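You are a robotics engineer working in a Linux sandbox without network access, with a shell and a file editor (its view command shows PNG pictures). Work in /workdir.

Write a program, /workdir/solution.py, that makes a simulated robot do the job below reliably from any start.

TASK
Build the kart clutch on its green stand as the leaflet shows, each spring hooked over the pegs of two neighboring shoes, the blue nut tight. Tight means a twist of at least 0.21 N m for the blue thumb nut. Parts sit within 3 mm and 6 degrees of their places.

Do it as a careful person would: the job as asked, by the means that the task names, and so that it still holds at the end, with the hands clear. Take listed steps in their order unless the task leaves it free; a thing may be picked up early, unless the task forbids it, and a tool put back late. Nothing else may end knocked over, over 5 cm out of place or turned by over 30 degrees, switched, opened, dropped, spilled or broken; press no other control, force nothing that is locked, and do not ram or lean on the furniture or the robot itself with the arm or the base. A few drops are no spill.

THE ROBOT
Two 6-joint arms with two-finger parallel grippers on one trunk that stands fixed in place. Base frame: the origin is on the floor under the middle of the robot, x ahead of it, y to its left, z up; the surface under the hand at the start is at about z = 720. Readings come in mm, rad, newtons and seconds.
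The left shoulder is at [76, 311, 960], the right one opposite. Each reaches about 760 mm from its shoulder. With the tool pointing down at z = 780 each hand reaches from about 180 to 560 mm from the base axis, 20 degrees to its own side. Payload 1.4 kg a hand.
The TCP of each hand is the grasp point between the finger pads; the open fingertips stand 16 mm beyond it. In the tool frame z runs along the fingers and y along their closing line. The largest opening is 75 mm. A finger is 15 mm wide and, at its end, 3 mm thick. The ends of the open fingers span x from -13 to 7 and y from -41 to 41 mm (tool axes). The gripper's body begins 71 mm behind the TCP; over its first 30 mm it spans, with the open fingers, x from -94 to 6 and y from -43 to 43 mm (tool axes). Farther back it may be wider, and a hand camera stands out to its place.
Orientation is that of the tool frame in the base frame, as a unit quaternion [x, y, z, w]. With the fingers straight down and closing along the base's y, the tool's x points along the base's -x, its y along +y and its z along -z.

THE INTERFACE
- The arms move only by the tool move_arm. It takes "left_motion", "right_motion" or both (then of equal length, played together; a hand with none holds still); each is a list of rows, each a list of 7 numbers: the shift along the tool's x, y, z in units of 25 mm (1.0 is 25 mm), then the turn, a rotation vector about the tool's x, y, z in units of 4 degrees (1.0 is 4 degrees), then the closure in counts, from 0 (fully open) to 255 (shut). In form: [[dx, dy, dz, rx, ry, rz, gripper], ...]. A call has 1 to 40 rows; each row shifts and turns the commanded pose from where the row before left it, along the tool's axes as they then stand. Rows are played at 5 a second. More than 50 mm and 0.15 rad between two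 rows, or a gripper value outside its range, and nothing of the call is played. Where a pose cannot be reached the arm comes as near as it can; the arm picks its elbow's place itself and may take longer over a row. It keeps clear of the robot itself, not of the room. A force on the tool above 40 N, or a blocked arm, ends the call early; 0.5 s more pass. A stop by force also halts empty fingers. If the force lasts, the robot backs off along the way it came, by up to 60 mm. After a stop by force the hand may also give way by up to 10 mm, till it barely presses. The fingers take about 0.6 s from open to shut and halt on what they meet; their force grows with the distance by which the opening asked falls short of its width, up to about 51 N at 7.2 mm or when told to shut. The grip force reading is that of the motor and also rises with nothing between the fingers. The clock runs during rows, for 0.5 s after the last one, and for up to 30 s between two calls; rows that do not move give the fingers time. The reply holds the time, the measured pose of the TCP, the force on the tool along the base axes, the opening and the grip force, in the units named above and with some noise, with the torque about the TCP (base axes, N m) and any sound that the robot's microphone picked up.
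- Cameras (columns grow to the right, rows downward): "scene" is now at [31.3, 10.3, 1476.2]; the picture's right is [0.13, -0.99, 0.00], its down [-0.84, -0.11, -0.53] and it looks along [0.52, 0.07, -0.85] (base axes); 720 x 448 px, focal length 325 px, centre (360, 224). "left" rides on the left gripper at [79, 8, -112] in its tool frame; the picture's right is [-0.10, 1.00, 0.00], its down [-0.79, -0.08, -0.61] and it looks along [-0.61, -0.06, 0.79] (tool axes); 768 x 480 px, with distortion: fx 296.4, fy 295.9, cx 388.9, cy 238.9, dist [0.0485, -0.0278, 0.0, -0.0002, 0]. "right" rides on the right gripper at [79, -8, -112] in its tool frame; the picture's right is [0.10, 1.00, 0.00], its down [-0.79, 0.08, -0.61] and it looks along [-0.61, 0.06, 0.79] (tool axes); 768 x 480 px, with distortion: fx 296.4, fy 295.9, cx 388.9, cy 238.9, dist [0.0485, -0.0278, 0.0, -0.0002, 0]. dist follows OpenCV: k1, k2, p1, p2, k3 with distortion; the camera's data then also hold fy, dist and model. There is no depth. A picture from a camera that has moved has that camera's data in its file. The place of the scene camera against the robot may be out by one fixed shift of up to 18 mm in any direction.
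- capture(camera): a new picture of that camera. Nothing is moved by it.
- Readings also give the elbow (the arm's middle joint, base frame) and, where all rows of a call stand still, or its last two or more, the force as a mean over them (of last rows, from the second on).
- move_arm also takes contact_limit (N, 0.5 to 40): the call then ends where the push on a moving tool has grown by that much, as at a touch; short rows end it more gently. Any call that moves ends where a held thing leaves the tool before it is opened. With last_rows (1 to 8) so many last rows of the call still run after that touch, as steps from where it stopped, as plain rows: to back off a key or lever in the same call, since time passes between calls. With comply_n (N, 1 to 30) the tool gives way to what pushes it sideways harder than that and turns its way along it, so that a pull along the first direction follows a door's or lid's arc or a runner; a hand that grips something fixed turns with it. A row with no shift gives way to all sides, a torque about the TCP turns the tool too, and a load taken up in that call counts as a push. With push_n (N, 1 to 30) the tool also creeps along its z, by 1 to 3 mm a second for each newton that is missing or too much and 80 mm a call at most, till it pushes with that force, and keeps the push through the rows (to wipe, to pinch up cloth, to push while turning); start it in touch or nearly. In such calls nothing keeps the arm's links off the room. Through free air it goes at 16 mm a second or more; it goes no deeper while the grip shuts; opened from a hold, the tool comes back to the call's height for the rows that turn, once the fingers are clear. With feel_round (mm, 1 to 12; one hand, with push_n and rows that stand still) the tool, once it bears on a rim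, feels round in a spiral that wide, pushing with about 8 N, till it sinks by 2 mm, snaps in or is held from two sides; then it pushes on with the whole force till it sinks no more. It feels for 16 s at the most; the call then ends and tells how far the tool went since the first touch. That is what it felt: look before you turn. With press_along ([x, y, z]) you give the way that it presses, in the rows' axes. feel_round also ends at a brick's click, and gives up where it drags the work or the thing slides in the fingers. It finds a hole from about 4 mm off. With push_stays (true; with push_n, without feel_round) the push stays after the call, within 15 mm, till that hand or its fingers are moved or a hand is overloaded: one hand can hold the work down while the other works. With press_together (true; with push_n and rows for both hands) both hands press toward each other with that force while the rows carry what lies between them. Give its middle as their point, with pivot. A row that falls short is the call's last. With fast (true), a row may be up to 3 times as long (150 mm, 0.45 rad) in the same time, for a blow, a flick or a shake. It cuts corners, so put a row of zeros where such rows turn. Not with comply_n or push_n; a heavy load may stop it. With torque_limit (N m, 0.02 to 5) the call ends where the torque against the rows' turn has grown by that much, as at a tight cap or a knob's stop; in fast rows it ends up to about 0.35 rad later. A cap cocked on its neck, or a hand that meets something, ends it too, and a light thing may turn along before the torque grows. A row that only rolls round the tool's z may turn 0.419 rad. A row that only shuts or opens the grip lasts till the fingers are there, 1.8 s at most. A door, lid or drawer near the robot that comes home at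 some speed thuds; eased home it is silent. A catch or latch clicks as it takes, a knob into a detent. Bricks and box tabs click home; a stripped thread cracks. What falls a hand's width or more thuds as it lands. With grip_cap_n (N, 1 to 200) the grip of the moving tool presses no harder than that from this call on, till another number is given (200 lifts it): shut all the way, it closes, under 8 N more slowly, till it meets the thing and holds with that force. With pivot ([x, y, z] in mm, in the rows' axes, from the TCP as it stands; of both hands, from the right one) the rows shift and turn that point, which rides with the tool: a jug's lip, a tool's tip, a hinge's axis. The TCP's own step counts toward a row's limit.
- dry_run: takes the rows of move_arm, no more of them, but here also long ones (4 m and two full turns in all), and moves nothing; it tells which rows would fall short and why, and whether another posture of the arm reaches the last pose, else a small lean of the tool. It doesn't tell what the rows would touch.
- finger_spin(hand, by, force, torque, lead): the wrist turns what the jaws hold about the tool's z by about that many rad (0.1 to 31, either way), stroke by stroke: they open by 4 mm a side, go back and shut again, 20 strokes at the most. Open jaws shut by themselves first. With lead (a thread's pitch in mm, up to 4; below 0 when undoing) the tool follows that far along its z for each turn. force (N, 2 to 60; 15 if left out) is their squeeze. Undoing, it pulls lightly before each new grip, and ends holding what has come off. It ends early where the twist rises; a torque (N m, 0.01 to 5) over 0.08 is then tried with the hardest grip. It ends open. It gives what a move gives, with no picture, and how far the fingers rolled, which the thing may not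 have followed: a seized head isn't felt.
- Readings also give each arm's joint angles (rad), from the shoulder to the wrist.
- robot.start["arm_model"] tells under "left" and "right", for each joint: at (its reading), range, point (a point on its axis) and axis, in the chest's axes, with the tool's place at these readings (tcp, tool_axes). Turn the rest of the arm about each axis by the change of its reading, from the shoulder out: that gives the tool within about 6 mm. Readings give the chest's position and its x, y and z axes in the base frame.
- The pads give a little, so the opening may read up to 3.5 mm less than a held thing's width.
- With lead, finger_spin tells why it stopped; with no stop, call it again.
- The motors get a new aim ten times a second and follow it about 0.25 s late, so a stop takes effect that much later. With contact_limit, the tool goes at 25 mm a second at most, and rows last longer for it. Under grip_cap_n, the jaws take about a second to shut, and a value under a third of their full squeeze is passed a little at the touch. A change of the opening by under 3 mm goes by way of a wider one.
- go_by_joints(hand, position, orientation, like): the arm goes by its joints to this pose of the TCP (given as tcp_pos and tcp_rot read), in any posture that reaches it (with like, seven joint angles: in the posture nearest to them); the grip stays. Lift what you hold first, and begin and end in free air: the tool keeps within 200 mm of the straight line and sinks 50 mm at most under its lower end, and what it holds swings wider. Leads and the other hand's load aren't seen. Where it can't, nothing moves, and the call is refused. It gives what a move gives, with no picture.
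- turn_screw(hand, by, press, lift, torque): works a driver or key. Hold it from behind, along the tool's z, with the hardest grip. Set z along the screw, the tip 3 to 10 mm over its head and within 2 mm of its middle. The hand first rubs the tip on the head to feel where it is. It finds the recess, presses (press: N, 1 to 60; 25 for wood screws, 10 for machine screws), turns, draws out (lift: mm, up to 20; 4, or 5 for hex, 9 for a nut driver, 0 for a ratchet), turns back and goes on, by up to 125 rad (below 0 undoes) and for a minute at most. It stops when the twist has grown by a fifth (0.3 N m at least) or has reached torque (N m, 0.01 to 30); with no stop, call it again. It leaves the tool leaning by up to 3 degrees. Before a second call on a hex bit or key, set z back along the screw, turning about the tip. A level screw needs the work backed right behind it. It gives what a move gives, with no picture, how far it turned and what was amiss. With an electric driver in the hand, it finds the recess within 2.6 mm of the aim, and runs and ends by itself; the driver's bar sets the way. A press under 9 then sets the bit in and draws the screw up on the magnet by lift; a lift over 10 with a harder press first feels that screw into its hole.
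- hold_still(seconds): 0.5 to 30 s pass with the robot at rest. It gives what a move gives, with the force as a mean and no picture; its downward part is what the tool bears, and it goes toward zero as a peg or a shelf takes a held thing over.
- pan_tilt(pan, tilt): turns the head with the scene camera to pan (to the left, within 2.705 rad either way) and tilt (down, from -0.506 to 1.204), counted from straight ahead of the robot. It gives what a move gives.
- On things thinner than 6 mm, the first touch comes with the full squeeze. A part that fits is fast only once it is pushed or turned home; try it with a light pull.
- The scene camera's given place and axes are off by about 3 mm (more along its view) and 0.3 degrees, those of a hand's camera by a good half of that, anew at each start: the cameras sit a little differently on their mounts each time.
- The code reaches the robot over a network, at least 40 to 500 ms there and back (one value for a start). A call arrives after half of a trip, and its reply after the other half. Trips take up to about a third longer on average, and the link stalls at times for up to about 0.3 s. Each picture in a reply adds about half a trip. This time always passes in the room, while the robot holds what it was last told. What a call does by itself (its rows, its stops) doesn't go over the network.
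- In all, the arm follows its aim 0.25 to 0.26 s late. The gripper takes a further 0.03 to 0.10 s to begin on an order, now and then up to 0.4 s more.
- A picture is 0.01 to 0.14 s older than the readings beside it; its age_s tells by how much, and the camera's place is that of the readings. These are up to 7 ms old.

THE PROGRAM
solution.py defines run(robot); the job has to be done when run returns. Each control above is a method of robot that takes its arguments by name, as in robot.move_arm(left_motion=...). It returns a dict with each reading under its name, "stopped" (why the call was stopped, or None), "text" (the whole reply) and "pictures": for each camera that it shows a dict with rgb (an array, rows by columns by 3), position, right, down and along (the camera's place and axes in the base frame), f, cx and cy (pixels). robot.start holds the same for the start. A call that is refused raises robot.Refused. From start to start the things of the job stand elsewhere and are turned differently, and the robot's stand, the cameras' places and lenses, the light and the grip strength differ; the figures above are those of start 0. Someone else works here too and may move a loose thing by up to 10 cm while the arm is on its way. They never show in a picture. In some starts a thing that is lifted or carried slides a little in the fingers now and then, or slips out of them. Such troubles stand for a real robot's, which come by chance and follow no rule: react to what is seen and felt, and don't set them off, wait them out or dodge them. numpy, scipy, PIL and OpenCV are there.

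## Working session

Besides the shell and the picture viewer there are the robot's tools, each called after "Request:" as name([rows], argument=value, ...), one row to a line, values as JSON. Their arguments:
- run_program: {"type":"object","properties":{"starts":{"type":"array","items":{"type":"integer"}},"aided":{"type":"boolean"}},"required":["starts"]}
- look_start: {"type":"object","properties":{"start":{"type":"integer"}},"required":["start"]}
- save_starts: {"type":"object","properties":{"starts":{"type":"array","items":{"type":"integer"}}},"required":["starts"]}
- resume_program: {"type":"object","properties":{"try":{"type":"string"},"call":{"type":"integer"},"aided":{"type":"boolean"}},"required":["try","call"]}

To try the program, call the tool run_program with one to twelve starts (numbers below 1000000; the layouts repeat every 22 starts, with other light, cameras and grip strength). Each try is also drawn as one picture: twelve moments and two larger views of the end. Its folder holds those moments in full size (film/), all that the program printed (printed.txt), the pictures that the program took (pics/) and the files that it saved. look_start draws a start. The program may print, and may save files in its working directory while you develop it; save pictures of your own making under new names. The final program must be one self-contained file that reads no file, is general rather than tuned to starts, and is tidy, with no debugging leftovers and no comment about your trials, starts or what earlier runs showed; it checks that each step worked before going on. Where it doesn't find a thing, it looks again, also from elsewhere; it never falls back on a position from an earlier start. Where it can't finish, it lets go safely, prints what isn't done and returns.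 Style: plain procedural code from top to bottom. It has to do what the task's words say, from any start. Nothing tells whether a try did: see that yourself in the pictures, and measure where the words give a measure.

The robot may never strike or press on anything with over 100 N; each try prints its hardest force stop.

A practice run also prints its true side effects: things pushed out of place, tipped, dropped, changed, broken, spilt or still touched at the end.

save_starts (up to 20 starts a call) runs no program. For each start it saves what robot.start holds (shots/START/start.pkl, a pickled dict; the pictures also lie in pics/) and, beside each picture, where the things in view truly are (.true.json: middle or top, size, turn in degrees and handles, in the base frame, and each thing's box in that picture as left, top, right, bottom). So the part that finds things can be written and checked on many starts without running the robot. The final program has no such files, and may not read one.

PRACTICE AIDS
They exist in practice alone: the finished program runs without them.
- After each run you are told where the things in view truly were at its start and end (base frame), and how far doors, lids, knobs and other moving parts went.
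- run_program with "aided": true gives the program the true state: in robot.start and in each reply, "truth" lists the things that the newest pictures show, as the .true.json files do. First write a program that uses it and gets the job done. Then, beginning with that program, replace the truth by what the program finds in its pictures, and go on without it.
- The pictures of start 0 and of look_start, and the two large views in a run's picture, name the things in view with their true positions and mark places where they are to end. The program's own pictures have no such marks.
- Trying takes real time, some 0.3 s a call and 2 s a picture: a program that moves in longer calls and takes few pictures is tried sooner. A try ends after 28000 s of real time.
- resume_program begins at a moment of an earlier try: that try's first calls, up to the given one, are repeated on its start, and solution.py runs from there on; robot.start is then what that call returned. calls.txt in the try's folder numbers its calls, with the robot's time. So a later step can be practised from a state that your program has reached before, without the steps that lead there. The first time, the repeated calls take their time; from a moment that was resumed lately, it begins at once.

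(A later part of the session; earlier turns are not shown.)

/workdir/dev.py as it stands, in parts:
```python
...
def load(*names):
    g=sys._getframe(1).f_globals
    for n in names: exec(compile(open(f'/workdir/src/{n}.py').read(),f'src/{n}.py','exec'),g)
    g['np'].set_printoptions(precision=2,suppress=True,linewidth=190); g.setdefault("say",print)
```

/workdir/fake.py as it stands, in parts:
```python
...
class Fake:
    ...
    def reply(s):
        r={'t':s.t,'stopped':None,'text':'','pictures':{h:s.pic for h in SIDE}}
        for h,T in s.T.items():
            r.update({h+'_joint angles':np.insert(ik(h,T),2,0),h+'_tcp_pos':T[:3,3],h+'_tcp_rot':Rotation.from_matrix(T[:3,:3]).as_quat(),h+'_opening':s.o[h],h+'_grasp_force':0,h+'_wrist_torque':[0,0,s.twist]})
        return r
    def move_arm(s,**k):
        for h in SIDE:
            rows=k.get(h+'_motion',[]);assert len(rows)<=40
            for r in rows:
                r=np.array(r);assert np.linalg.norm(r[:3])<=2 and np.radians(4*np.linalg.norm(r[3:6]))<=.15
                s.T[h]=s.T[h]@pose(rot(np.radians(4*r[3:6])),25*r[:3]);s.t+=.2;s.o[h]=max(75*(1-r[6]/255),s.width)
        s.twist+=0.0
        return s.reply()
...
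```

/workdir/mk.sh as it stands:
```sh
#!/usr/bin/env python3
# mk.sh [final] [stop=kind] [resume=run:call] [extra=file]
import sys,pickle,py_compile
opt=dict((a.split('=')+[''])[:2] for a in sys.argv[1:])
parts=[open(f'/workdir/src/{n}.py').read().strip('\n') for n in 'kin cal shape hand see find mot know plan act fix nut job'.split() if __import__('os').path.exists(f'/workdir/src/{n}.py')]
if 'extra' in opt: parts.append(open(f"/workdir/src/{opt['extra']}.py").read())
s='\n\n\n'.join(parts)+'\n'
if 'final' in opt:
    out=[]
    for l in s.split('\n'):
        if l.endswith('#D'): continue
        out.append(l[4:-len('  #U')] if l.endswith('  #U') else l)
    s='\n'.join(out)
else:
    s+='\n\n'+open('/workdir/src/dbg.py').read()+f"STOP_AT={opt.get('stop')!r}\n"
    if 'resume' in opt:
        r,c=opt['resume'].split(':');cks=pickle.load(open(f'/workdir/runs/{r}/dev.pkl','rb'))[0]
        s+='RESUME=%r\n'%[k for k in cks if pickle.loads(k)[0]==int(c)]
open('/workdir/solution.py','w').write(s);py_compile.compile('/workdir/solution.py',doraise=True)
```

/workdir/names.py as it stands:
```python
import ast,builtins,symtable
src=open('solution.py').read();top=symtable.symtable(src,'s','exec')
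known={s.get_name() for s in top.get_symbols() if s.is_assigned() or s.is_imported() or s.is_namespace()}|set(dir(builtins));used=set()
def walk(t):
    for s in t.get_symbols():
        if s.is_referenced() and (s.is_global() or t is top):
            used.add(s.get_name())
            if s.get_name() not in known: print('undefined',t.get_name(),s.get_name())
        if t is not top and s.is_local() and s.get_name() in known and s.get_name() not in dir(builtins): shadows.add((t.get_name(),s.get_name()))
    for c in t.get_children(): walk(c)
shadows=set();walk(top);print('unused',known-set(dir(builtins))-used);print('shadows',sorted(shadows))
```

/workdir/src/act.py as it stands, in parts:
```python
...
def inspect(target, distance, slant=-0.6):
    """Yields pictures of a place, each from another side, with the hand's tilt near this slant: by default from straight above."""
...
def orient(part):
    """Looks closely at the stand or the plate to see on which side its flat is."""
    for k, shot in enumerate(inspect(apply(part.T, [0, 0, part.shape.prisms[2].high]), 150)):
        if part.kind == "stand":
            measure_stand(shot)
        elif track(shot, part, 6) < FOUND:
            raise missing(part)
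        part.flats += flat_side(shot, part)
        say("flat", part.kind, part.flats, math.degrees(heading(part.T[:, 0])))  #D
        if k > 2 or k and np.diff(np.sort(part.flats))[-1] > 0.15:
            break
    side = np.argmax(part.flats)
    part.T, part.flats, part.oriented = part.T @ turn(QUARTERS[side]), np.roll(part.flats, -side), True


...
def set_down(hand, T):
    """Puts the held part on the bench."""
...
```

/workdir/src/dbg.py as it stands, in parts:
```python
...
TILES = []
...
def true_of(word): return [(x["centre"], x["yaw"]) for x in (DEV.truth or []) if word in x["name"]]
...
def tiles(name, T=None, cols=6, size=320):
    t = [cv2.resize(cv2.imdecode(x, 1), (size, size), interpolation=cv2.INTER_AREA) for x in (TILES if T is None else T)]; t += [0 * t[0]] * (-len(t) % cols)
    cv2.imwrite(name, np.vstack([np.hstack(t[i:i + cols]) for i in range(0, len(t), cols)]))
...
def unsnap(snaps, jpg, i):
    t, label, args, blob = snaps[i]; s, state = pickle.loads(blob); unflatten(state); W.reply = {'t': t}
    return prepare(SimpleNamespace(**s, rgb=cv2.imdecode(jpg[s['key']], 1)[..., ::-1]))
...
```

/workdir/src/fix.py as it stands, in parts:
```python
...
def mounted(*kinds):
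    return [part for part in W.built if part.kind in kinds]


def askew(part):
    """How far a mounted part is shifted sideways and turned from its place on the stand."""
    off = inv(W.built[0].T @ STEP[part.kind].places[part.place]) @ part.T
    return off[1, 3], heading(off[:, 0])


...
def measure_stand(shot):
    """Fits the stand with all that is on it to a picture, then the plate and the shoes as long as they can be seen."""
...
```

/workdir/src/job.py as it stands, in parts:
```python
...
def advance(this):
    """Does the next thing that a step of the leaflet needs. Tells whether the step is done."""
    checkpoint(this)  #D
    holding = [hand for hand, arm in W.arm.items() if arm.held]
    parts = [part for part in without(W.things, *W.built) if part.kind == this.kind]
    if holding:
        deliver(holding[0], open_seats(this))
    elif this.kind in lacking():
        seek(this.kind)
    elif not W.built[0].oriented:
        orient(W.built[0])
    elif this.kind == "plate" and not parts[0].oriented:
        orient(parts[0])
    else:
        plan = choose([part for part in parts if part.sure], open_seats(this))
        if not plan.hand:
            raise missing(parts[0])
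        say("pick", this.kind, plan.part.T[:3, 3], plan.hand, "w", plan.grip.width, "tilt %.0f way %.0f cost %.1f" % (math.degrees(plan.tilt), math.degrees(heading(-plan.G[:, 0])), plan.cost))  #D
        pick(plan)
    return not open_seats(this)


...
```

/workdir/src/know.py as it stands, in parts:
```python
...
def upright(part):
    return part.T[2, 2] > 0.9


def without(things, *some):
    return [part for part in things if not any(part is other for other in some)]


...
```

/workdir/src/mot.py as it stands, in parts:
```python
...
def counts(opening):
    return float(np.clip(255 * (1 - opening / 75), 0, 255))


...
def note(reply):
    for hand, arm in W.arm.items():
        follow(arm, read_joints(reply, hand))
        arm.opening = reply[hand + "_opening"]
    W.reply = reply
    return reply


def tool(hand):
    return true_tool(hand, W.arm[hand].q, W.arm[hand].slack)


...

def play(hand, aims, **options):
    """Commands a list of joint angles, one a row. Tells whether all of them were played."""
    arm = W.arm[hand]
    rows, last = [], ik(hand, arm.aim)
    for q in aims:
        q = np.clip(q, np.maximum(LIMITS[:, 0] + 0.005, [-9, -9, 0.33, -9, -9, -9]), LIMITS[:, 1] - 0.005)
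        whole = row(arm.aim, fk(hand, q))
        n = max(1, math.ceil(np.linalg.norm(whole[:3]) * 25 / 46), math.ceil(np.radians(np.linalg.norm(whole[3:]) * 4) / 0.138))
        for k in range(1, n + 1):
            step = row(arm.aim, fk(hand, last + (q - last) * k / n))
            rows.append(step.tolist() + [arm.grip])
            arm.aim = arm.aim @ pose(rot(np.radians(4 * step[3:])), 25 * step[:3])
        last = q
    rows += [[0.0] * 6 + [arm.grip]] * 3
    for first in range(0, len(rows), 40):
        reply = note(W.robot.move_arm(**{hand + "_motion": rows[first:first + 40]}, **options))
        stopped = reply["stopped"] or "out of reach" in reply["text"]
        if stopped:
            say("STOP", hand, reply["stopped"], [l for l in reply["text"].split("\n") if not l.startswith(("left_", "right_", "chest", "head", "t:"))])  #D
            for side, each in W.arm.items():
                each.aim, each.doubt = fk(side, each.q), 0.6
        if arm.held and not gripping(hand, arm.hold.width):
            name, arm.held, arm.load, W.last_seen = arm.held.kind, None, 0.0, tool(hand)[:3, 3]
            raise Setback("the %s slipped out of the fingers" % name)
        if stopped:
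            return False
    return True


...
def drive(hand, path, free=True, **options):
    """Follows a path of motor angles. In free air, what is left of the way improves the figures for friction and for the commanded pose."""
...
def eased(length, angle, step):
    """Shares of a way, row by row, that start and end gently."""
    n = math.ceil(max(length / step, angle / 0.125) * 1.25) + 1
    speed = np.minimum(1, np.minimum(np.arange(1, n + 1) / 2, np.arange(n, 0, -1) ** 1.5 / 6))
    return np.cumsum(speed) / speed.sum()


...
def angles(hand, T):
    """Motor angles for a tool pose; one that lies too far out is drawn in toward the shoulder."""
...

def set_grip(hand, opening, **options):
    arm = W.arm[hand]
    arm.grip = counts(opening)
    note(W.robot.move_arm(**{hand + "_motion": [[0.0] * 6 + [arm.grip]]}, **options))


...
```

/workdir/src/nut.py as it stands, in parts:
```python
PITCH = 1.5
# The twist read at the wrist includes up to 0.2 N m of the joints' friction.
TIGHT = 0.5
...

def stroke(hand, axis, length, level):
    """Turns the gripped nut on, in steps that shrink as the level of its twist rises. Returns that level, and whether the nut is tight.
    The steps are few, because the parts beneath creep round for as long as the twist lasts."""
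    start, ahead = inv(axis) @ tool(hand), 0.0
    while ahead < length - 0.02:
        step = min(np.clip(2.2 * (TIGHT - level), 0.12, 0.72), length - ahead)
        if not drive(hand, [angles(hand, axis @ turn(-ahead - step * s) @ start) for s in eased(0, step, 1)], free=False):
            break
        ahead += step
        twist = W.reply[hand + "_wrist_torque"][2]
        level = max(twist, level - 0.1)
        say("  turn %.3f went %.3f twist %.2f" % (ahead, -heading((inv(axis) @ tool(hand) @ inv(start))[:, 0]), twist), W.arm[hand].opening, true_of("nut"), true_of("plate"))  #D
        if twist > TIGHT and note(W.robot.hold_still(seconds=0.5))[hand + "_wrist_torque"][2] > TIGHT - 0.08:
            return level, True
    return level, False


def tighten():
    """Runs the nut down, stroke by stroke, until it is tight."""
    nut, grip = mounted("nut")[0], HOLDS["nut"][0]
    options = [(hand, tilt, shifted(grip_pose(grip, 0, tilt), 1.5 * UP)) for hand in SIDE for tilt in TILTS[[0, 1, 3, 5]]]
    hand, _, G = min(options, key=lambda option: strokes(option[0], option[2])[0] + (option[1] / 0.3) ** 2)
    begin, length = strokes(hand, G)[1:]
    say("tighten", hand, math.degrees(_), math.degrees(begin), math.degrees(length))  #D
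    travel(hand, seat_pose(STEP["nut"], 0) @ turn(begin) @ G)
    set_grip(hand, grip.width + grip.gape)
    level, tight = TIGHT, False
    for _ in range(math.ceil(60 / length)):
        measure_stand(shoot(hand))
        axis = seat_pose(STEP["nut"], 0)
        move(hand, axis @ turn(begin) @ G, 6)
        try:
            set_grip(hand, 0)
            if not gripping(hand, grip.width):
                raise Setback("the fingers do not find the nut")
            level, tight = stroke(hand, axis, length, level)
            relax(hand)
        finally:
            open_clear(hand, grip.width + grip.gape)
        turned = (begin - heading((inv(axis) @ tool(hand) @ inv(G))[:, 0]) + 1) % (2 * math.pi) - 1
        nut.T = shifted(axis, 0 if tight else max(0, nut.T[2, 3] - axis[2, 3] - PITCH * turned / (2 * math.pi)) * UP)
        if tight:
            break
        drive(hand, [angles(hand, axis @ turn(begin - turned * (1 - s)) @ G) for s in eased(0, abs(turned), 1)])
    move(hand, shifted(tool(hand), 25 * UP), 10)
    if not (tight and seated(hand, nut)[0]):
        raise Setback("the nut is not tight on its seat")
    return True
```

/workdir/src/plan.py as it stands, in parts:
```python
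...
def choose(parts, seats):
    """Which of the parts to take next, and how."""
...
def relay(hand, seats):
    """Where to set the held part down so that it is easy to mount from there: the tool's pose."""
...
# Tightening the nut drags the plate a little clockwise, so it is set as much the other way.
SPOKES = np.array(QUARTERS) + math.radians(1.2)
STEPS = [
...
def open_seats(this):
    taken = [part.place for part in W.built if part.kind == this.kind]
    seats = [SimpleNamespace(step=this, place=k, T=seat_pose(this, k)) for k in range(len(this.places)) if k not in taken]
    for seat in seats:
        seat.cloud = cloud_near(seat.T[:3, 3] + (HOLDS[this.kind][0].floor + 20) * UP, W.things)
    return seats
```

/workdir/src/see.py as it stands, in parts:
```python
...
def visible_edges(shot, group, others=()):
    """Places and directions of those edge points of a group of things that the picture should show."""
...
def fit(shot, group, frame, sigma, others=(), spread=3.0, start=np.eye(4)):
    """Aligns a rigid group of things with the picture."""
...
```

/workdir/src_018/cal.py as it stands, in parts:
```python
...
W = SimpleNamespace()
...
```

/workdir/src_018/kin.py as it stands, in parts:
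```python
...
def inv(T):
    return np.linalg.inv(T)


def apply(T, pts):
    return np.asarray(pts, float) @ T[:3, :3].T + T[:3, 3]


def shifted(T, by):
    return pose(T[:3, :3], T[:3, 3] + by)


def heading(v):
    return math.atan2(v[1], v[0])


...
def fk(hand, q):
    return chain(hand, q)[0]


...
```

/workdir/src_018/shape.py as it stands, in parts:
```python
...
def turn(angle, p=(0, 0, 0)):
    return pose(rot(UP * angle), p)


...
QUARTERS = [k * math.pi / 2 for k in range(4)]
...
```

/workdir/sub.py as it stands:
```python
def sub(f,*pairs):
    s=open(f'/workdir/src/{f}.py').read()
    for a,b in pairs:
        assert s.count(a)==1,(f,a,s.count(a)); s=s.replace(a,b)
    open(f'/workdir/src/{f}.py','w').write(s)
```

```bash
cd /workdir && cat src/see.py | sed -n 1,180p; cat dev.py
```

```text
STRIDES = np.linspace(0, 1, 48) ** 1.5


def thing(kind, T):
    return SimpleNamespace(kind=kind, shape=SHAPES[kind], T=T, sure=False, oriented=False, flats=np.zeros(4))


def hidden(points, eye, things):
    """Which points have one of the things between them and the eye."""
    blocked = np.zeros(len(points), bool)
    ways = (eye - points) / np.linalg.norm(eye - points, axis=1)[:, None]
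    for other in things:
        shape, to_part = other.shape, inv(other.T)
        if not (np.linalg.norm(np.cross(ways, other.T[:3, 3] - eye), axis=1) < shape.radius + shape.height).any():
            continue
        p, d = apply(to_part, points), ways @ other.T[:3, :3] + 1e-9
        ends = (np.array([[-shape.half, -shape.half, 0], [shape.half, shape.half, shape.height]])[:, None] - p) / d
        near, far = np.maximum(ends.min(0).max(1), 0.6), ends.max(0).min(1)
        at = np.flatnonzero((far > near) & ~blocked)
        t = near[at, None] + (far - near)[at, None] * STRIDES
        x = p[at, None] + t[..., None] * d[at, None]
        cell = np.clip(np.round((x[..., :2] + shape.half) * 4).astype(int), 0, 8 * shape.half - 1)
        blocked[at] = ((x[..., 2] > 0) & (x[..., 2] < shape.relief[cell[..., 1], cell[..., 0]])).any(1)
    return blocked


def free_view(shot):
    """Where the picture is not covered by the hand's own gripper."""
    mask = np.zeros(shot.rgb.shape[:2], np.uint8)
    mask[3:-3, 3:-3] = 1
    if shot.hand in SIDE:
        to_camera = inv(camera_mount(shot.hand))
        for piece in gripper_corners(shot.opening)[:-2]:
            uv = pixels(shot, apply(to_camera, piece))
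            cv2.fillConvexPoly(mask, cv2.convexHull(np.round(uv).astype(np.int32)), 0)
    return cv2.erode(mask, np.ones((7, 7), np.uint8))


def prepare(shot):
    rgb = shot.rgb.astype(np.float32)
    shot.soft = cv2.GaussianBlur(np.sqrt(rgb / np.median(rgb[:200]) + 0.05), (0, 0), 0.7)
    shot.free = free_view(shot)
    return shot


def altered(shot, **changes):
    return SimpleNamespace(**{**vars(shot), **changes})


def tint(colours, channel):
    """How much more red there is than green (channel 1) or blue (channel 2)."""
    return (colours[..., 0] - colours[..., channel]) / (colours[..., 0] + colours[..., channel])


def brass_about(shot, T, low, gap):
    """How brassy a picture is within the outline of a weight, from a height up, and in a band at a gap around that."""
    def outline(grown):
        uv = project(shot, apply(T, np.vstack([at_height(arc(4.4 + grown), z) for z in (low, 24.5)])))
        return cv2.fillConvexPoly(np.zeros_like(shot.free), cv2.convexHull(np.round(uv * 16).astype(np.int32)), 1, shift=4) > 0

    return [np.r_[tint(shot.soft[where], 2), 0] for where in (outline(0), outline(gap + 3) & ~outline(gap))]


def suited(shot, kind):
    """The picture as it shows a kind of part best: springs by their redness alone."""
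    return altered(shot, soft=np.dstack([1.5 * tint(shot.soft, 1)] * 2)) if kind == "spring" else shot


def visible_edges(shot, group, others=()):
    """Places and directions of those edge points of a group of things that the picture should show."""
    eye = shot.C[:3, 3]
    found = []
    for part in group:
        shape = part.shape
        facing = np.einsum("nfk,nk->nf", shape.faces, apply(inv(part.T), eye) - shape.points) > 0
        at = np.flatnonzero(np.where(shape.smooth, facing[:, 0] != facing[:, 1], facing.any(1)))
        points = apply(part.T, shape.points[at])
        uv = np.round(project(shot, points)).astype(int)
        ok = shot.free[np.clip(uv[:, 1], 0, shot.free.shape[0] - 1), np.clip(uv[:, 0], 0, shot.free.shape[1] - 1)] > 0
        at = at[ok]
        lifted = shape.points[at] + 0.4 * shape.faces[at, 0] + 0.4 * shape.faces[at, 1] * [1, 1, 0] + 0.2 * UP
        at = at[~hidden(apply(part.T, lifted), eye, list(group) + list(others))]
        found.append(np.c_[apply(part.T, shape.points[at]), shape.along[at] @ part.T[:3, :3].T, at])
    found = np.vstack(found)
    return found[:, :3], found[:, 3:6], found[:, 6].astype(int)


def edge_offsets(shot, points, along, spread):
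    """For each edge point: how far across it the picture has an edge, how clear that is, and the way across."""
    uv = project(shot, points)
    run = project(shot, points + along) - uv
    run /= np.linalg.norm(run, axis=1)[:, None] + 1e-9
    across = run[:, ::-1] * [1, -1]
    steps = np.arange(-2.5 * spread - 1, 2.5 * spread + 1.01, 0.5)
    line = uv[:, None] + steps[:, None] * across[:, None]
    profile = sum(sample(shot.soft, line + k * run[:, None]) for k in (-1, 0, 1)) / 3
    slope = np.linalg.norm(profile[:, 2:] - profile[:, :-2], axis=-1)
    a, b, c = slope[:, :-2], slope[:, 1:-1], slope[:, 2:]
    offset = steps[2:-2] + 0.25 * (c - a) / np.maximum(2 * b - a - c, 1e-9)
    clear = np.where((b >= a) & (b > c), b ** 2 / (b ** 2 + 0.03 ** 2), 0)
    best = np.argmax(clear * np.sqrt(b) * np.exp(-0.5 * (steps[2:-2] / spread) ** 2), axis=1)[:, None]
    clear = np.take_along_axis(clear, best, 1)[:, 0]
    return np.where(clear > 0, np.take_along_axis(offset, best, 1)[:, 0], 0), clear, across


def align(shot, edges, frame, sigma, spread, move=np.eye(4)):
    """Finds the rigid motion that lays edge points onto the picture's edges. sigma: how far they may shift and turn in the frame.
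    move: the motion to begin with. Returns the motion and the share of the points that agree."""
    first = inv(frame) @ move @ frame
    x = np.r_[first[:3, 3], rotvec(first[:3, :3])]
    prior = np.asarray(sigma, float) ** -2
    for step in range(12):
        if step % 4 == 0:
            points, along = edges(move)
        if len(points) < 12:
            return move, 0.0
        now = apply(move, points)
        reach = max(0.8, spread * 0.78 ** step)
        offset, clear, across = edge_offsets(shot, now, along @ move[:3, :3].T, reach)
        uv = project(shot, now)
        slope = np.stack([((project(shot, now + 0.1 * axis) - uv) * across).sum(1) * 10 for axis in frame[:3, :3].T], 1)
        J = np.c_[slope, np.cross(apply(inv(frame), now) - x[:3], slope)]
        w = clear / (1 + (offset / reach) ** 2) ** 2 * min(1, 100 / len(points)) / 0.5 ** 2
        x = x + np.linalg.solve(J.T @ (J * w[:, None]) + np.diag(prior), J.T @ (w * offset) - prior * x)
        move = frame @ pose(rot(x[3:]), x[:3]) @ inv(frame)
    return move, float(np.mean(clear * np.exp(-0.5 * (offset / 0.9) ** 2)))


def fit(shot, group, frame, sigma, others=(), spread=3.0, start=np.eye(4)):
    """Aligns a rigid group of things with the picture."""
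    def edges(move):
        points, along, _ = visible_edges(shot, [thing(part.kind, move @ part.T) for part in group], others)
        return apply(inv(move), points), along @ move[:3, :3]

    return align(suited(shot, group[0].kind), edges, frame, sigma, spread, start)


def measure_mount(shots):
    """How a hand's camera sits on its mount, from where the open fingers show in its pictures."""
    hand = shots[0].hand
    view = prepare(altered(shots[0], rgb=np.median([s.rgb for s in shots], 0), C=W.mount[hand]))
    points = np.vstack([a + (b - a) * np.linspace(0.2, 0.8, 6)[:, None] for a, b in zip(FINGER_OUTLINE, FINGER_OUTLINE[1:])])
    along = np.repeat([unit(d) for d in np.diff(FINGER_OUTLINE, axis=0)], 6, 0)
    both = [np.vstack([v, v * [1, -1, 1]]) for v in (points, along)]
    move, agree = align(view, lambda move: both, W.mount[hand], [1.6, 1.6, 2.5, 0.003, 0.003, 0.003], 7.0)
    error = inv(W.mount[hand]) @ inv(move) @ W.mount[hand]
    say("mount", hand, error[:3, 3], agree)  #D
    if agree > 0.5:
        W.model[hand][11:17] = np.r_[error[:3, 3], rotvec(error[:3, :3])]


def search(shot, part, radius, poses, others=()):
    """Tries each of the poses at all level shifts within a radius. Returns the best."""
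    centre = apply(part.T, [0, 0, 0.6 * part.shape.height])
    cell = max(0.6, np.linalg.norm(centre - shot.C[:3, 3]) / shot.K[0, 0] * 1.2)
    r = math.ceil(radius / cell)
    n = r + math.ceil((part.shape.radius + 1.5 * part.shape.height) / cell)
    xs, ys = np.meshgrid(np.arange(-n, n + 1) * cell, np.arange(-n, n + 1) * cell)
    uv = project(shot, centre + np.stack([xs, ys, 0 * xs], -1))
    flat, free = sample(suited(shot, part.kind).soft, uv), sample(shot.free, uv)
    gx, gy = cv2.Sobel(flat, -1, 1, 0) / 8, cv2.Sobel(flat, -1, 0, 1) / 8
    maps = []
    for a in np.arange(12) * math.pi / 12:
        across = ((gy * math.cos(a) - gx * math.sin(a)) ** 2).sum(-1)
        lengthwise = ((gx * math.cos(a) + gy * math.sin(a)) ** 2).sum(-1)
        strength = (across - lengthwise) / (across + 4 * lengthwise + 0.03 ** 2)
        maps.append(cv2.GaussianBlur(np.where(free > 0, np.maximum(strength, 0), 0.2).astype(np.float32), (0, 0), 0.7))
    best = (-1.0, part.T)
    for T in poses:
        points, along, _ = visible_edges(shot, [thing(part.kind, T)], others)
        keep = slice(None, None, max(1, len(points) // 150))
        a, b = (on_plane(shot.C, apply(inv(shot.C), p[keep]), centre[2])[:, :2] for p in (points, points + along))
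        bins = np.round(np.arctan2(*(b - a).T[::-1]) * 12 / math.pi).astype(int) % 12
        total = np.zeros((2 * r + 1, 2 * r + 1), np.float32)
        for k, (i, j) in zip(bins, np.clip(np.round((a - centre[:2]) / cell).astype(int) + n - r, 0, 2 * (n - r))):
            total += maps[k][j:j + 2 * r + 1, i:i + 2 * r + 1]
        _, score, _, at = cv2.minMaxLoc(total / (len(a) + 15))
        if score > best[0]:
            best = (score, pose(None, np.r_[(np.array(at) - r) * cell, 0]) @ T)
    return best[1]
import pickle,glob,time,sys
def load(*names):
    g=sys._getframe(1).f_globals
    for n in names: exec(compile(open(f'/workdir/src/{n}.py').read(),f'src/{n}.py','exec'),g)
    g['np'].set_printoptions(precision=2,suppress=True,linewidth=190); g.setdefault("say",print)
```

```bash
cd /workdir && cat > t80.py <<'EOF'
from dev import *
load(*'kin cal shape hand see find mot know plan act fix nut job dbg'.split())
say=lambda *a:None
real_adjust=adjust
OUT=[]
def adjust(shot, group, sigma, play, others, turns=(0,)):
    if group[0].kind=='plate':
        first=group[0]; y0=math.degrees(askew(first)[1]); res=[]
        for a in np.radians([0,-2,2,-4,4,-6,6]):
            m,ag=fit(shot, group, first.T, [sigma[0], sigma[0], 1e-3, 1e-5, 1e-5, sigma[1]], without(others, *group), 2.0, first.T @ turn(a) @ inv(first.T))
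            res.append('%.0f:%.2f'%(y0+math.degrees(heading(m[:,0])),ag))
        n=len(visible_edges(shot,group,without(others,*group))[0])
        print('  t%.0f'%W.reply['t'],shot.hand,'held' if W.arm[shot.hand].held else '    ','from %.1f n%d'%(y0,n),' '.join(res))
    real_adjust(shot,group,sigma,play,others,turns)
for run,t0,t1 in (('13',230,330),('40',290,440),('16',215,275)):
    S,J=pickle.load(open(f'runs/021_start{run}/snaps.pkl','rb')); print(run)
    for i,s in enumerate(S):
        if s[1]=='stand' and t0<s[0]<t1:
            shot=unsnap(S,J,i); measure_stand(shot)
tiles('v/a.png',TILES[:24],6,300)
EOF
python3 t80.py 2>&1 | tail -50
```

```text
13
  t267 left      from 0.0 n478 1:0.57 -1:0.56 1:0.58 -4:0.51 1:0.56 -5:0.51 6:0.52
  t295 left held from 0.6 n258 1:0.61 -1:0.61 1:0.61 -1:0.61 1:0.61 -7:0.62 7:0.61
  t298 left held from -7.4 n241 -7:0.62 -8:0.62 -7:0.62 -7:0.62 -7:0.62 -7:0.62 -7:0.62
  t315 left held from -7.4 n248 -7:0.63 -7:0.63 -7:0.62 -7:0.63 -7:0.62 -7:0.63 -7:0.62
40
  t332 left held from 0.5 n260 -0:0.51 -0:0.51 2:0.51 -3:0.48 2:0.51 -7:0.52 6:0.49
  t336 left held from -7.0 n240 -6:0.44 -6:0.44 -6:0.44 -6:0.44 -6:0.44 -6:0.44 -6:0.44
  t352 left held from -6.4 n248 -7:0.56 -7:0.56 -7:0.55 -7:0.56 -1:0.56 -7:0.56 -1:0.56
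  t376 left held from -1.3 n244 0:0.55 -1:0.55 0:0.55 -2:0.55 0:0.55 -2:0.55 0:0.55
  t400 left held from 0.3 n245 1:0.56 1:0.56 1:0.56 1:0.55 1:0.56 1:0.55 1:0.56
  t423 left held from 0.9 n249 1:0.56 1:0.56 4:0.56 1:0.56 4:0.56 -5:0.57 4:0.56
16
  t221 left      from -0.0 n427 0:0.72 0:0.72 0:0.72 -3:0.69 4:0.68 -5:0.66 6:0.67
  t251 left held from 0.1 n274 0:0.64 0:0.63 0:0.63 -2:0.63 1:0.62 -3:0.61 7:0.64
  t254 left held from 6.6 n265 6:0.62 5:0.62 7:0.61 6:0.62 7:0.62 7:0.62 6:0.62
  t269 left held from 6.5 n270 7:0.71 7:0.70 7:0.71 6:0.69 7:0.69 0:0.72 9:0.67
```

```bash
cd /workdir && cat > e.py <<'EOF'
from sub import sub
sub('fix',
('''        turns = np.radians([0, -2, 2, -4, 4, -6, 6][:3 if mounted("shoe") else 7])
''','''        turns = np.radians([0, -2, 2, -4, 4, -6, 6][:1 if W.arm[shot.hand].held else 3 if mounted("shoe") else 7])
'''),
('''    move, agree = max(fits, key=lambda result: result[1])
    if agree > 0.3:
        seat =''','''    move, agree = max(fits, key=lambda result: result[1] - 0.2 * abs(heading(result[0][:, 0])))
    if agree > 0.3:
        seat ='''),
('''def goal(plan, rise''','''def review():
    """Measures what is on the stand from above, with nothing in the way."""
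    for shot in itertools.islice(inspect(apply(W.built[0].T, [0, 0, 59]), 190), 1):
        measure_stand(shot)
        measure_stand(shot)


def goal(plan, rise'''),
('''        for shot in itertools.islice(inspect(apply(W.built[0].T, [0, 0, 59]), 190), 1):
            measure_stand(shot)
            measure_stand(shot)
        shoes =''','''        review()
        shoes ='''))
sub('job',
('''        set_down(hand, relay(hand, seats))
        if W.relays > 5:''','''        set_down(hand, relay(hand, seats))
        if arm.refused:
            review()
        if W.relays > 5:'''))
EOF
grep -n "mountable" src/*.py | cut -c1-170; grep -E "flat|SETBACK|STOP" runs/021_start61/log.txt | cut -c1-200; grep -E "flat" runs/021*/log.txt | cut -c6-120 | head -70
```

```text
src/act.py:191:    arm.held, arm.hold, arm.tilt, arm.standing, arm.direct, arm.mountable = part, plan.grip, plan.tilt, upright(part), plan.direct, plan.grip.final
src/fix.py:196:        arm.mountable = False
src/job.py:47:    plan = mounting(hand, arm.hold, arm.grasp, seats, 0.0 if arm.direct else 1.0) if arm.mountable else SimpleNamespace(cost=math.inf)
src/nut.py:31:    W.arm[hand].mountable = False
 132 flat stand [0.82 0.58 0.57 0.6 ] -88.50060472835604
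 139 flat stand [1.59 1.27 1.21 1.2 ] -88.6737825996911
 151 SETBACK the spacer is not where it was
 528 SETBACK the plate does not go on
 551 flat stand [2.34 1.86 1.87 1.84] -88.42540236209203
 558 flat stand [3.14 2.55 2.5  2.46] -88.74509257146349
 565 flat plate [0.52 0.97 0.65 0.66] 179.54027237782503
 569 flat plate [1.22 1.91 1.35 1.34] -179.57493746458314
 631 STOP right stopped in row 9 (right hand): the held thing left the tool; the commanded pose is now the measured one ["right joints allow a turn about the tool's z of: [2.269, -1.92]", 'stopped in 
 631 SETBACK the shoe slipped out of the fingers
1066 SETBACK the weight is not where it was
021_start10/log.txt: 146 flat stand [0.56 0.51 0.6  0.8 ] 0.5564072046490721
021_start10/log.txt: 150 flat stand [1.2  1.13 1.23 1.66] 0.38097324231325636
021_start10/log.txt: 205 flat plate [0.71 0.7  0.7  0.91] -61.26745131870958
021_start10/log.txt: 209 flat plate [1.37 1.38 1.38 1.88] -60.34368090224962
021_start13/log.txt: 134 flat stand [0.56 0.52 0.59 0.82] 0.4083835868880502
021_start13/log.txt: 141 flat stand [1.21 1.04 1.04 1.62] 0.27716036403342204
021_start13/log.txt: 189 flat plate [0.98 0.72 0.74 0.71] -173.06563727144317
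021_start13/log.txt: 194 flat plate [1.93 1.38 1.41 1.36] -173.68011718262463
021_start16/log.txt: 123 flat stand [0.61 0.64 0.84 0.63] 89.9442948305609
021_start16/log.txt: 127 flat stand [1.23 1.31 1.69 1.27] 89.90829556147023
021_start16/log.txt: 179 flat plate [0.67 0.71 0.86 0.66] -155.71490487588818
021_start16/log.txt: 182 flat plate [1.39 1.45 1.74 1.43] -155.22295263216645
021_start22/log.txt: 138 flat stand [0.59 0.62 0.65 0.79] -1.0297203726375046
021_start22/log.txt: 143 flat stand [1.22 1.29 1.32 1.67] -0.9989247198774853
021_start22/log.txt: 202 flat plate [0.74 0.96 0.79 0.77] 60.52215257278768
021_start22/log.txt: 206 flat plate [1.42 1.91 1.47 1.46] 61.65483467196062
021_start40/log.txt: 129 flat stand [0.51 0.58 0.79 0.55] 92.70801132591811
021_start40/log.txt: 133 flat stand [1.16 1.2  1.67 1.18] 92.54623384165626
021_start40/log.txt: 194 flat plate [0.71 0.95 0.7  0.67] 125.95177283975393
021_start40/log.txt: 198 flat plate [1.37 1.9  1.35 1.33] 126.87347240718144
021_start45/log.txt: 134 flat stand [0.52 0.6  0.77 0.54] 87.49761466187879
021_start45/log.txt: 138 flat stand [1.18 1.19 1.65 1.14] 87.49520468191292
021_start45/log.txt: 191 flat plate [0.72 0.74 0.86 0.71] -149.54594215954083
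021_start45/log.txt: 236 flat plate [0.74 0.85 0.71 0.71] -64.87717906346488
021_start45/log.txt: 243 flat plate [1.44 1.64 1.34 1.31] -65.30760063605848
021_start46/log.txt: 138 flat stand [0.56 0.63 0.82 0.59] 88.56775870762243
021_start46/log.txt: 142 flat stand [1.23 1.27 1.71 1.22] 88.8740167102591
021_start46/log.txt: 192 flat plate [0.74 0.77 0.73 0.97] 123.36741738743162
021_start46/log.txt: 196 flat plate [1.5  1.54 1.52 1.93] 123.51830576233674
021_start50/log.txt: 127 flat stand [0.61 0.63 0.67 0.84] -1.2097044414923972
021_start50/log.txt: 131 flat stand [1.26 1.31 1.3  1.72] -1.2414465035068478
021_start50/log.txt: 176 flat plate [0.92 0.66 0.66 0.65] 104.31338290720257
021_start50/log.txt: 181 flat plate [1.87 1.31 1.33 1.32] 103.08718787691299
021_start55/log.txt: 145 flat stand [0.68 0.81 0.67 0.69] -179.7104160046556
021_start55/log.txt: 149 flat stand [1.38 1.69 1.32 1.35] -179.61240772062524
021_start55/log.txt: 220 flat plate [0.68 0.66 0.96 0.65] 111.43258543648017
021_start55/log.txt: 225 flat plate [1.46 1.41 1.89 1.41] 111.46503582178418
021_start55/log.txt: 269 flat plate [0.68 0.66 0.97 0.66] 110.62088476105612
021_start55/log.txt: 274 flat plate [1.47 1.41 1.9  1.42] 110.64209213935607
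021_start58/log.txt: 139 flat stand [0.73 0.7  0.84 0.73] 91.10826107806945
021_start58/log.txt: 143 flat stand [1.39 1.41 1.73 1.39] 91.26204034773531
021_start58/log.txt: 204 flat plate [0.68 0.88 0.66 0.65] -154.59983745541953
021_start58/log.txt: 208 flat plate [1.39 1.73 1.35 1.39] -154.38337383092394
021_start61/log.txt: 132 flat stand [0.82 0.58 0.57 0.6 ] -88.50060472835604
021_start61/log.txt: 139 flat stand [1.59 1.27 1.21 1.2 ] -88.6737825996911
021_start61/log.txt: 551 flat stand [2.34 1.86 1.87 1.84] -88.42540236209203
021_start61/log.txt: 558 flat stand [3.14 2.55 2.5  2.46] -88.74509257146349
021_start61/log.txt: 565 flat plate [0.52 0.97 0.65 0.66] 179.54027237782503
021_start61/log.txt: 569 flat plate [1.22 1.91 1.35 1.34] -179.57493746458314
021_start8/log.txt: 136 flat stand [0.52 0.45 0.57 0.76] 0.23676647111674418
021_start8/log.txt: 140 flat stand [1.16 1.08 1.17 1.62] 0.1412729961983642
021_start8/log.txt: 188 flat plate [0.69 0.72 0.96 0.7 ] 28.243859601615064
021_start8/log.txt: 192 flat plate [1.32 1.37 1.9  1.34] 29.261668476685745
```

```bash
cd /workdir && awk '$1<260' runs/021_start61/log.txt | cut -c1-170 | grep -v -E "stand 0|peck" | head -60
```

```text
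  53 mount left [ 0.51 -0.95 -2.75] 0.9770895298641664
  97 mount right [-0.03  1.58  3.03] 0.9804592714174774
  97 calibrated {'left': np.int64(9), 'right': np.int64(9)}
  97 head [ -7.45 -10.82 -15.33] 1.224793470416228 [3.3, 2.1, 2.3, 1.3, 0.8, 0.5]
  97 # 42 spacer
 132 flat stand [0.82 0.58 0.57 0.6 ] -88.50060472835604
 139 flat stand [1.59 1.27 1.21 1.2 ] -88.6737825996911
 139 # 46 spacer
 139 pick spacer [425.31 412.47 720.01] left w 29.6 tilt 24 way 15 cost 2.0
 151 SETBACK the spacer is not where it was
 151 # 49 spacer
 161 seek spacer [425.31 412.47 720.01] False
 178 seek spacer [437.93 483.17 720.01] True
 178 # 59 spacer
 178 pick spacer [437.93 483.17 720.01] left w 29.6 tilt 24 way 30 cost 2.0
 190   down [-1.16 -0.01  0.21]
 191   grip 28.2 29.6 57.9 [1.74 0.03 0.13]
 191   held 0.73 [1.32 0.09 0.16] [-0.01  0.07 -0.  ] least 0.30 FRESH
 194 # 68 spacer
 194 mount spacer 0 cost 1.2 psi -44
 202   held 0.71 [-0.34 -0.19  0.21] [ 0.07 -0.04  0.  ] least 0.91 
 205   held 0.68 [-0.56 -0.17  0.3 ] [0.07 0.3  0.  ] least 0.87 
 212   slid [-0.41  0.97  1.3 ] 1
 218   seated 0.65 [-0.49  0.23 -0.24] tilt 2.5
 218 # 79 plate
 218 frame turn 1.2 15
 218 TRUTH spacer (0 0 34) y-147
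 218 # 79 plate
 218 TRUTH spacer (0 0 34) y-147
 218 pick plate [672.36   0.47 720.01] left w 27.2 tilt 57 way 75 cost 5.9
 232   down [ 1.25 -2.79  0.48]
 233   grip 26.9 27.2 58.2 [ 1.41 -2.35  0.6 ]
 233   held 0.63 [-0.31  0.08 -0.73] [-0.03 -0.07 -0.01] least 0.30 FRESH
 236 # 89 plate
 236 TRUTH spacer (0 0 34) y-147
 236 relay plate 0.1891392684734624
 246   set down [3.24 0.77 0.86]
 251 # 95 plate
 251 TRUTH spacer (0 0 34) y-147
 251 pick plate [332.9   10.29 720.  ] right w 27.2 tilt 24 way 150 cost 2.2
```

```bash
cd /workdir && cat > t81.py <<'EOF'
import pickle,sys,glob,re
for f in sorted(glob.glob(sys.argv[1]+'/calls.pkl')):
    C,D=pickle.load(open(f,'rb')); last=None
    for n,name,kw,out,_ in C:
        l=[x for x in out['text'].split('\n') if x.startswith('stops so far')]
        if l and l!=last: print(f[5:16],n,name,'t%.0f'%out['t'],l,(out['stopped'] or '')[:120]); last=l
EOF
python3 t81.py 'runs/021*' | cut -c1-300; grep -h -E "STOP|SETBACK" runs/021_start45/log.txt | cut -c1-260; cat runs/021_start45/printed.txt | tail -3
```

```text
021_start45 317 move_arm t797 ['stops so far: 1, the hardest at 40 N'] stopped in row 1 (right hand): the force on the tool passed its limit at 40 N (the readings are from after the stop); th
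021_start61 509 move_arm t1170 ['stops so far: 1, the hardest at 40 N'] stopped in row 1 (right hand): the force on the tool passed its limit at 40 N (the readings are from after the stop); th
 195 SETBACK the plate is not where it was
 873 SETBACK the weight is not where it was
 947 SETBACK the weight is not where it was
1702 SETBACK the drum is not where it was
The clutch is built and the nut is tight.
```

```bash
cd /workdir && awk '$1>765 && $1<990' runs/021_start45/log.txt | cut -c1-190 | grep -v -E "stand 0|TRUTH" | head -60; echo; awk '$1>1150 && $1<1215' runs/021_start61/log.txt | cut -c1-190 | grep -v -E "stand 0|TRUTH"; python3 - <<'EOF'
import pickle
for r,k in (('45',317),('61',509)):
    C,D=pickle.load(open(f'runs/021_start{r}/calls.pkl','rb'))
    for n,name,kw,out,_ in C[k-3:k+2]:
        if name=='move_arm': print(n,out['t'],len(kw['right_motion']) if 'right_motion' in kw else 0,out['right_tcp_pos'],out['right_ft_force'],out['right_opening'],out['right_grasp_force'],(out['stopped'] or '')[:400])
EOF
```

```text
 766   seated 0.82 [-0.23  0.22 -0.1 ] tilt 1.1
 766   pocket 0.31 0.25
 766 # 305 weight
 766 pick weight [ 389.54 -199.6   724.4 ] right w 8.8 tilt 51 way 180 cost 4.6
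 791   down [-3.55 -6.41  0.14]
 796   down [-2.24  2.85 -0.05]
 797   grip 10.7 8.8 0.0 [1.82 7.06 0.88]
 797   held 0.72 [ 1.43 -0.68 -0.04] [-0.    0.07  0.  ] least 0.30 FRESH
 800 # 319 weight
 800 relay weight inf
 813   set down [-4.29  0.89  3.6 ]
 818 # 325 weight
 818 pick weight [265.93 -34.02 720.  ] left w 8.8 tilt 0 way 150 cost 1.6
 842   down [-0.64 -2.53 -0.69]
 843   grip 7.7 8.8 49.5 [-0.52 -2.49 -0.97]
 843   held 0.56 [ 0.32 -0.1  -0.05] [-0.03 -0.05  0.  ] least 0.30 FRESH
 846 # 336 weight
 846 mount weight 2 cost 1.4 psi -269
 857   held 0.60 [ 0.34  0.01 -0.76] [-0.08 -1.47  0.  ] least 0.76 
 861   held 0.59 [ 0.17  0.04 -0.98] [-0.08  0.5   0.  ] least 0.77 
 866   peck [0. 0.] [-0.18 -0.09  6.03] [ -0.3   -0.2  -10.06]
 868   slid [-0.3  -0.27  3.21] 3
 873   seated 0.79 [ 0.04 -0.14 -0.05] tilt 1.0
 873   pocket 0.32 0.23
 873 # 347 weight
 873 SETBACK the weight is not where it was
 873 # 347 weight
 891 seek weight [ 407.22 -141.94  728.4 ] False
 908 seek weight [ 410.19 -126.41  720.  ] False
 925 seek weight [ 581.88 -158.46  720.  ] False
 939 seek weight [ 531.54 -151.06  736.  ] True
 939 # 371 weight
 939 pick weight [ 531.54 -151.06  736.  ] right w 8.8 tilt 12 way 15 cost 3.3
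 947 SETBACK the weight is not where it was
 947 # 373 weight
 957 seek weight [ 531.54 -151.06  736.  ] False
 980 seek weight [ 587.65 -255.67  720.  ] True
 980 # 383 weight
 980 pick weight [ 587.65 -255.67  720.  ] right w 8.8 tilt 24 way -0 cost 3.4

1151   set down [-0.57 -0.6  -0.37]
1156 # 501 weight
1156 pick weight [ 446.94 -215.79  724.24] right w 8.8 tilt 51 way 180 cost 6.4
1169   down [-1.41 -0.82  0.44]
1170   grip 7.5 8.8 57.6 [ 0.78 -0.1   0.93]
1170   held 0.58 [ 0.62  0.05 -0.17] [ 0.    0.04 -0.  ] least 0.30 FRESH
1173 # 511 weight
1173 relay weight inf
1186   set down [-4.29  1.68 -1.17]
1191 # 517 weight
1191 pick weight [340.63 -78.45 720.  ] left w 8.8 tilt 36 way 180 cost 5.1
1214   down [1.2  0.21 1.34]
316 796.2 9 [369.0, -170.2, 746.8] [-10.1, -0.2, 15.2] 20.6 0.0 
317 797.3 1 [373.6, -166.8, 747.8] [3.1, 0.8, 0.3] 10.7 0.0 stopped in row 1 (right hand): the force on the tool passed its limit at 40 N (the readings are from after the stop); the commanded pose is now the measured one
319 800.5 8 [369.2, -165.1, 778.5] [4.2, 1.6, -6.3] 7.6 50.2 
508 1169.3 9 [418.1, -225.2, 733.0] [-8.1, -0.5, 12.5] 20.4 0.0 
509 1170.3 1 [420.1, -223.9, 733.4] [-0.6, 0.9, -1.7] 7.5 57.6 stopped in row 1 (right hand): the force on the tool passed its limit at 40 N (the readings are from after the stop); the commanded pose is now the measured one
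511 1173.0 8 [416.5, -226.6, 763.2] [4.2, 1.2, -6.1] 7.5 57.9 
```

```bash
cd /workdir && sed -i 's/        if arm.refused:/        if arm.hold.final and not arm.mountable:/' e.py && cat >> e.py <<'EOF'
sub('see',('sure=False, oriented=False, flats','sure=False, oriented=kind not in ("stand", "plate"), flats'))
sub('act',
('''    for k, shot in enumerate(inspect(apply(part.T, [0, 0, part.shape.prisms[2].high]), 150)):
''','''    for k, shot in enumerate(itertools.islice(inspect(apply(part.T, [0, 0, part.shape.prisms[2].high]), 150), 4)):
'''),
('''        if k > 2 or k and np.diff(np.sort(part.flats))[-1] > 0.15:
            break
    side = np.argmax(part.flats)
    part.T, part.flats, part.oriented = part.T @ turn(QUARTERS[side]), np.roll(part.flats, -side), True
''','''        part.oriented = np.diff(np.sort(part.flats))[-1] > 0.15
        if k and part.oriented:
            break
    side = np.argmax(part.flats)
    part.T, part.flats = part.T @ turn(QUARTERS[side]), np.roll(part.flats, -side)
'''),
('''    arm.held, arm.hold, arm.tilt, arm.standing, arm.direct, arm.mountable = part, plan.grip, plan.tilt, upright(part), plan.direct, plan.grip.final
''','''    arm.held, arm.hold, arm.tilt, arm.standing = part, plan.grip, plan.tilt, upright(part)
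    arm.direct, arm.mountable = plan.direct, plan.grip.final and part.oriented
'''))
sub('job',
('''    elif not W.built[0].oriented:
        orient(W.built[0])
    elif this.kind == "plate" and not parts[0].oriented:
        orient(parts[0])
    else:
        plan = choose([part for part in parts if part.sure], open_seats(this))
''','''    else:
        for part in (W.built[0], parts[0]):
            if not (part.oriented or mounted("plate")):
                orient(part)
        plan = choose(parts, open_seats(this))
'''),
('''if part.kind == this.kind]
    if holding''','''if part.kind == this.kind and part.sure]
    if holding'''))
sub('mot',
('''def play(hand, aims, **options):''','''def send(hand, rows, **options):
    """Has rows played. Tells whether all of them were; if not, the arms' commands begin anew from where they stand."""
    reply = note(W.robot.move_arm(**{hand + "_motion": rows}, **options))
    stopped = reply["stopped"] or "out of reach" in reply["text"]
    if stopped:
        say("STOP", hand, reply["stopped"], [l for l in reply["text"].split("\\n") if not l.startswith(("left", "right", "chest", "head", "t:", "stopped"))])  #D
        for side, arm in W.arm.items():
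            arm.aim, arm.doubt = fk(side, arm.q), 0.6
    return not stopped


def play(hand, aims, **options):'''),
('''        reply = note(W.robot.move_arm(**{hand + "_motion": rows[first:first + 40]}, **options))
        stopped = reply["stopped"] or "out of reach" in reply["text"]
        if stopped:
            say("STOP", hand, reply["stopped"], [l for l in reply["text"].split("\\n") if not l.startswith(("left_", "right_", "chest", "head", "t:"))])  #D
            for side, each in W.arm.items():
                each.aim, each.doubt = fk(side, each.q), 0.6
''','''        done = send(hand, rows[first:first + 40], **options)
'''),
('''        if stopped:
            return False
    return True''','''        if not done:
            return False
    return True'''),
('''def set_grip(hand, opening, **options):
    arm = W.arm[hand]
    arm.grip = counts(opening)
    note(W.robot.move_arm(**{hand + "_motion": [[0.0] * 6 + [arm.grip]]}, **options))
''','''def set_grip(hand, opening):
    W.arm[hand].grip = counts(opening)
    for _ in range(2):
        if send(hand, [[0.0] * 6 + [W.arm[hand].grip]]):
            return
'''))
sub('plan',('math.radians(1.2)','math.radians(1.5)'))
s=open('src/nut.py').read()
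a=s.index('def stroke(hand, axis'); b=s.index('def tighten')
s=s[:a]+'''def stroke(hand, axis, length):
    """Turns the gripped nut on in one go and eases off, because the parts beneath creep round for as long as the twist lasts.
    Tells whether the twist ended the stroke."""
    start = inv(axis) @ tool(hand)
    turns = np.r_[length * eased(0, length, 1), length - 0.03]
    drive(hand, [angles(hand, axis @ turn(-a) @ start) for a in turns], free=False, torque_limit=TIGHT)
    say("  stroke went %.2f" % -heading((inv(axis) @ tool(hand) @ inv(start))[:, 0]), W.reply[hand + "_wrist_torque"], W.arm[hand].opening, true_of("nut"), true_of("plate"))  #D
    return "torque" in (W.reply["stopped"] or "")


'''+s[b:]
open('src/nut.py','w').write(s)
sub('nut',
('# The twist read at the wrist includes up to 0.2 N m of the joints\' friction.','# The twist (N m) at which a stroke ends: it includes up to 0.2 N m of the joints\' friction.'),
('"""Runs the nut down, stroke by stroke, until it is tight."""','"""Runs the nut down, stroke by stroke, until the twist stops it and soon stops the next stroke too."""'),
('    level, tight = TIGHT, False\n','    stops = [False]\n'),
('            level, tight = stroke(hand, axis, length, level)\n','            stops.append(stroke(hand, axis, length))\n'),
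('''        nut.T = shifted(axis''','''        tight = all(stops[-2:]) and turned < 0.6
        nut.T = shifted(axis'''))
EOF
python3 e.py && ./mk.sh && python3 names.py | head -1; grep -n "set_grip(.*=" src/{act,fix,nut,job,mot}.py; sed -n '/^def tighten/,$p' src/nut.py
```

```text
undefined restore RESUME
def tighten():
    """Runs the nut down, stroke by stroke, until the twist stops it and soon stops the next stroke too."""
    nut, grip = mounted("nut")[0], HOLDS["nut"][0]
    options = [(hand, tilt, shifted(grip_pose(grip, 0, tilt), 1.5 * UP)) for hand in SIDE for tilt in TILTS[[0, 1, 3, 5]]]
    hand, _, G = min(options, key=lambda option: strokes(option[0], option[2])[0] + (option[1] / 0.3) ** 2)
    begin, length = strokes(hand, G)[1:]
    say("tighten", hand, math.degrees(_), math.degrees(begin), math.degrees(length))  #D
    travel(hand, seat_pose(STEP["nut"], 0) @ turn(begin) @ G)
    set_grip(hand, grip.width + grip.gape)
    stops = [False]
    for _ in range(math.ceil(60 / length)):
        measure_stand(shoot(hand))
        axis = seat_pose(STEP["nut"], 0)
        move(hand, axis @ turn(begin) @ G, 6)
        try:
            set_grip(hand, 0)
            if not gripping(hand, grip.width):
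                raise Setback("the fingers do not find the nut")
            stops.append(stroke(hand, axis, length))
            relax(hand)
        finally:
            open_clear(hand, grip.width + grip.gape)
        turned = (begin - heading((inv(axis) @ tool(hand) @ inv(G))[:, 0]) + 1) % (2 * math.pi) - 1
        tight = all(stops[-2:]) and turned < 0.6
        nut.T = shifted(axis, 0 if tight else max(0, nut.T[2, 3] - axis[2, 3] - PITCH * turned / (2 * math.pi)) * UP)
        if tight:
            break
        drive(hand, [angles(hand, axis @ turn(begin - turned * (1 - s)) @ G) for s in eased(0, abs(turned), 1)])
    move(hand, shifted(tool(hand), 25 * UP), 10)
    if not (tight and seated(hand, nut)[0]):
        raise Setback("the nut is not tight on its seat")
    return True
```

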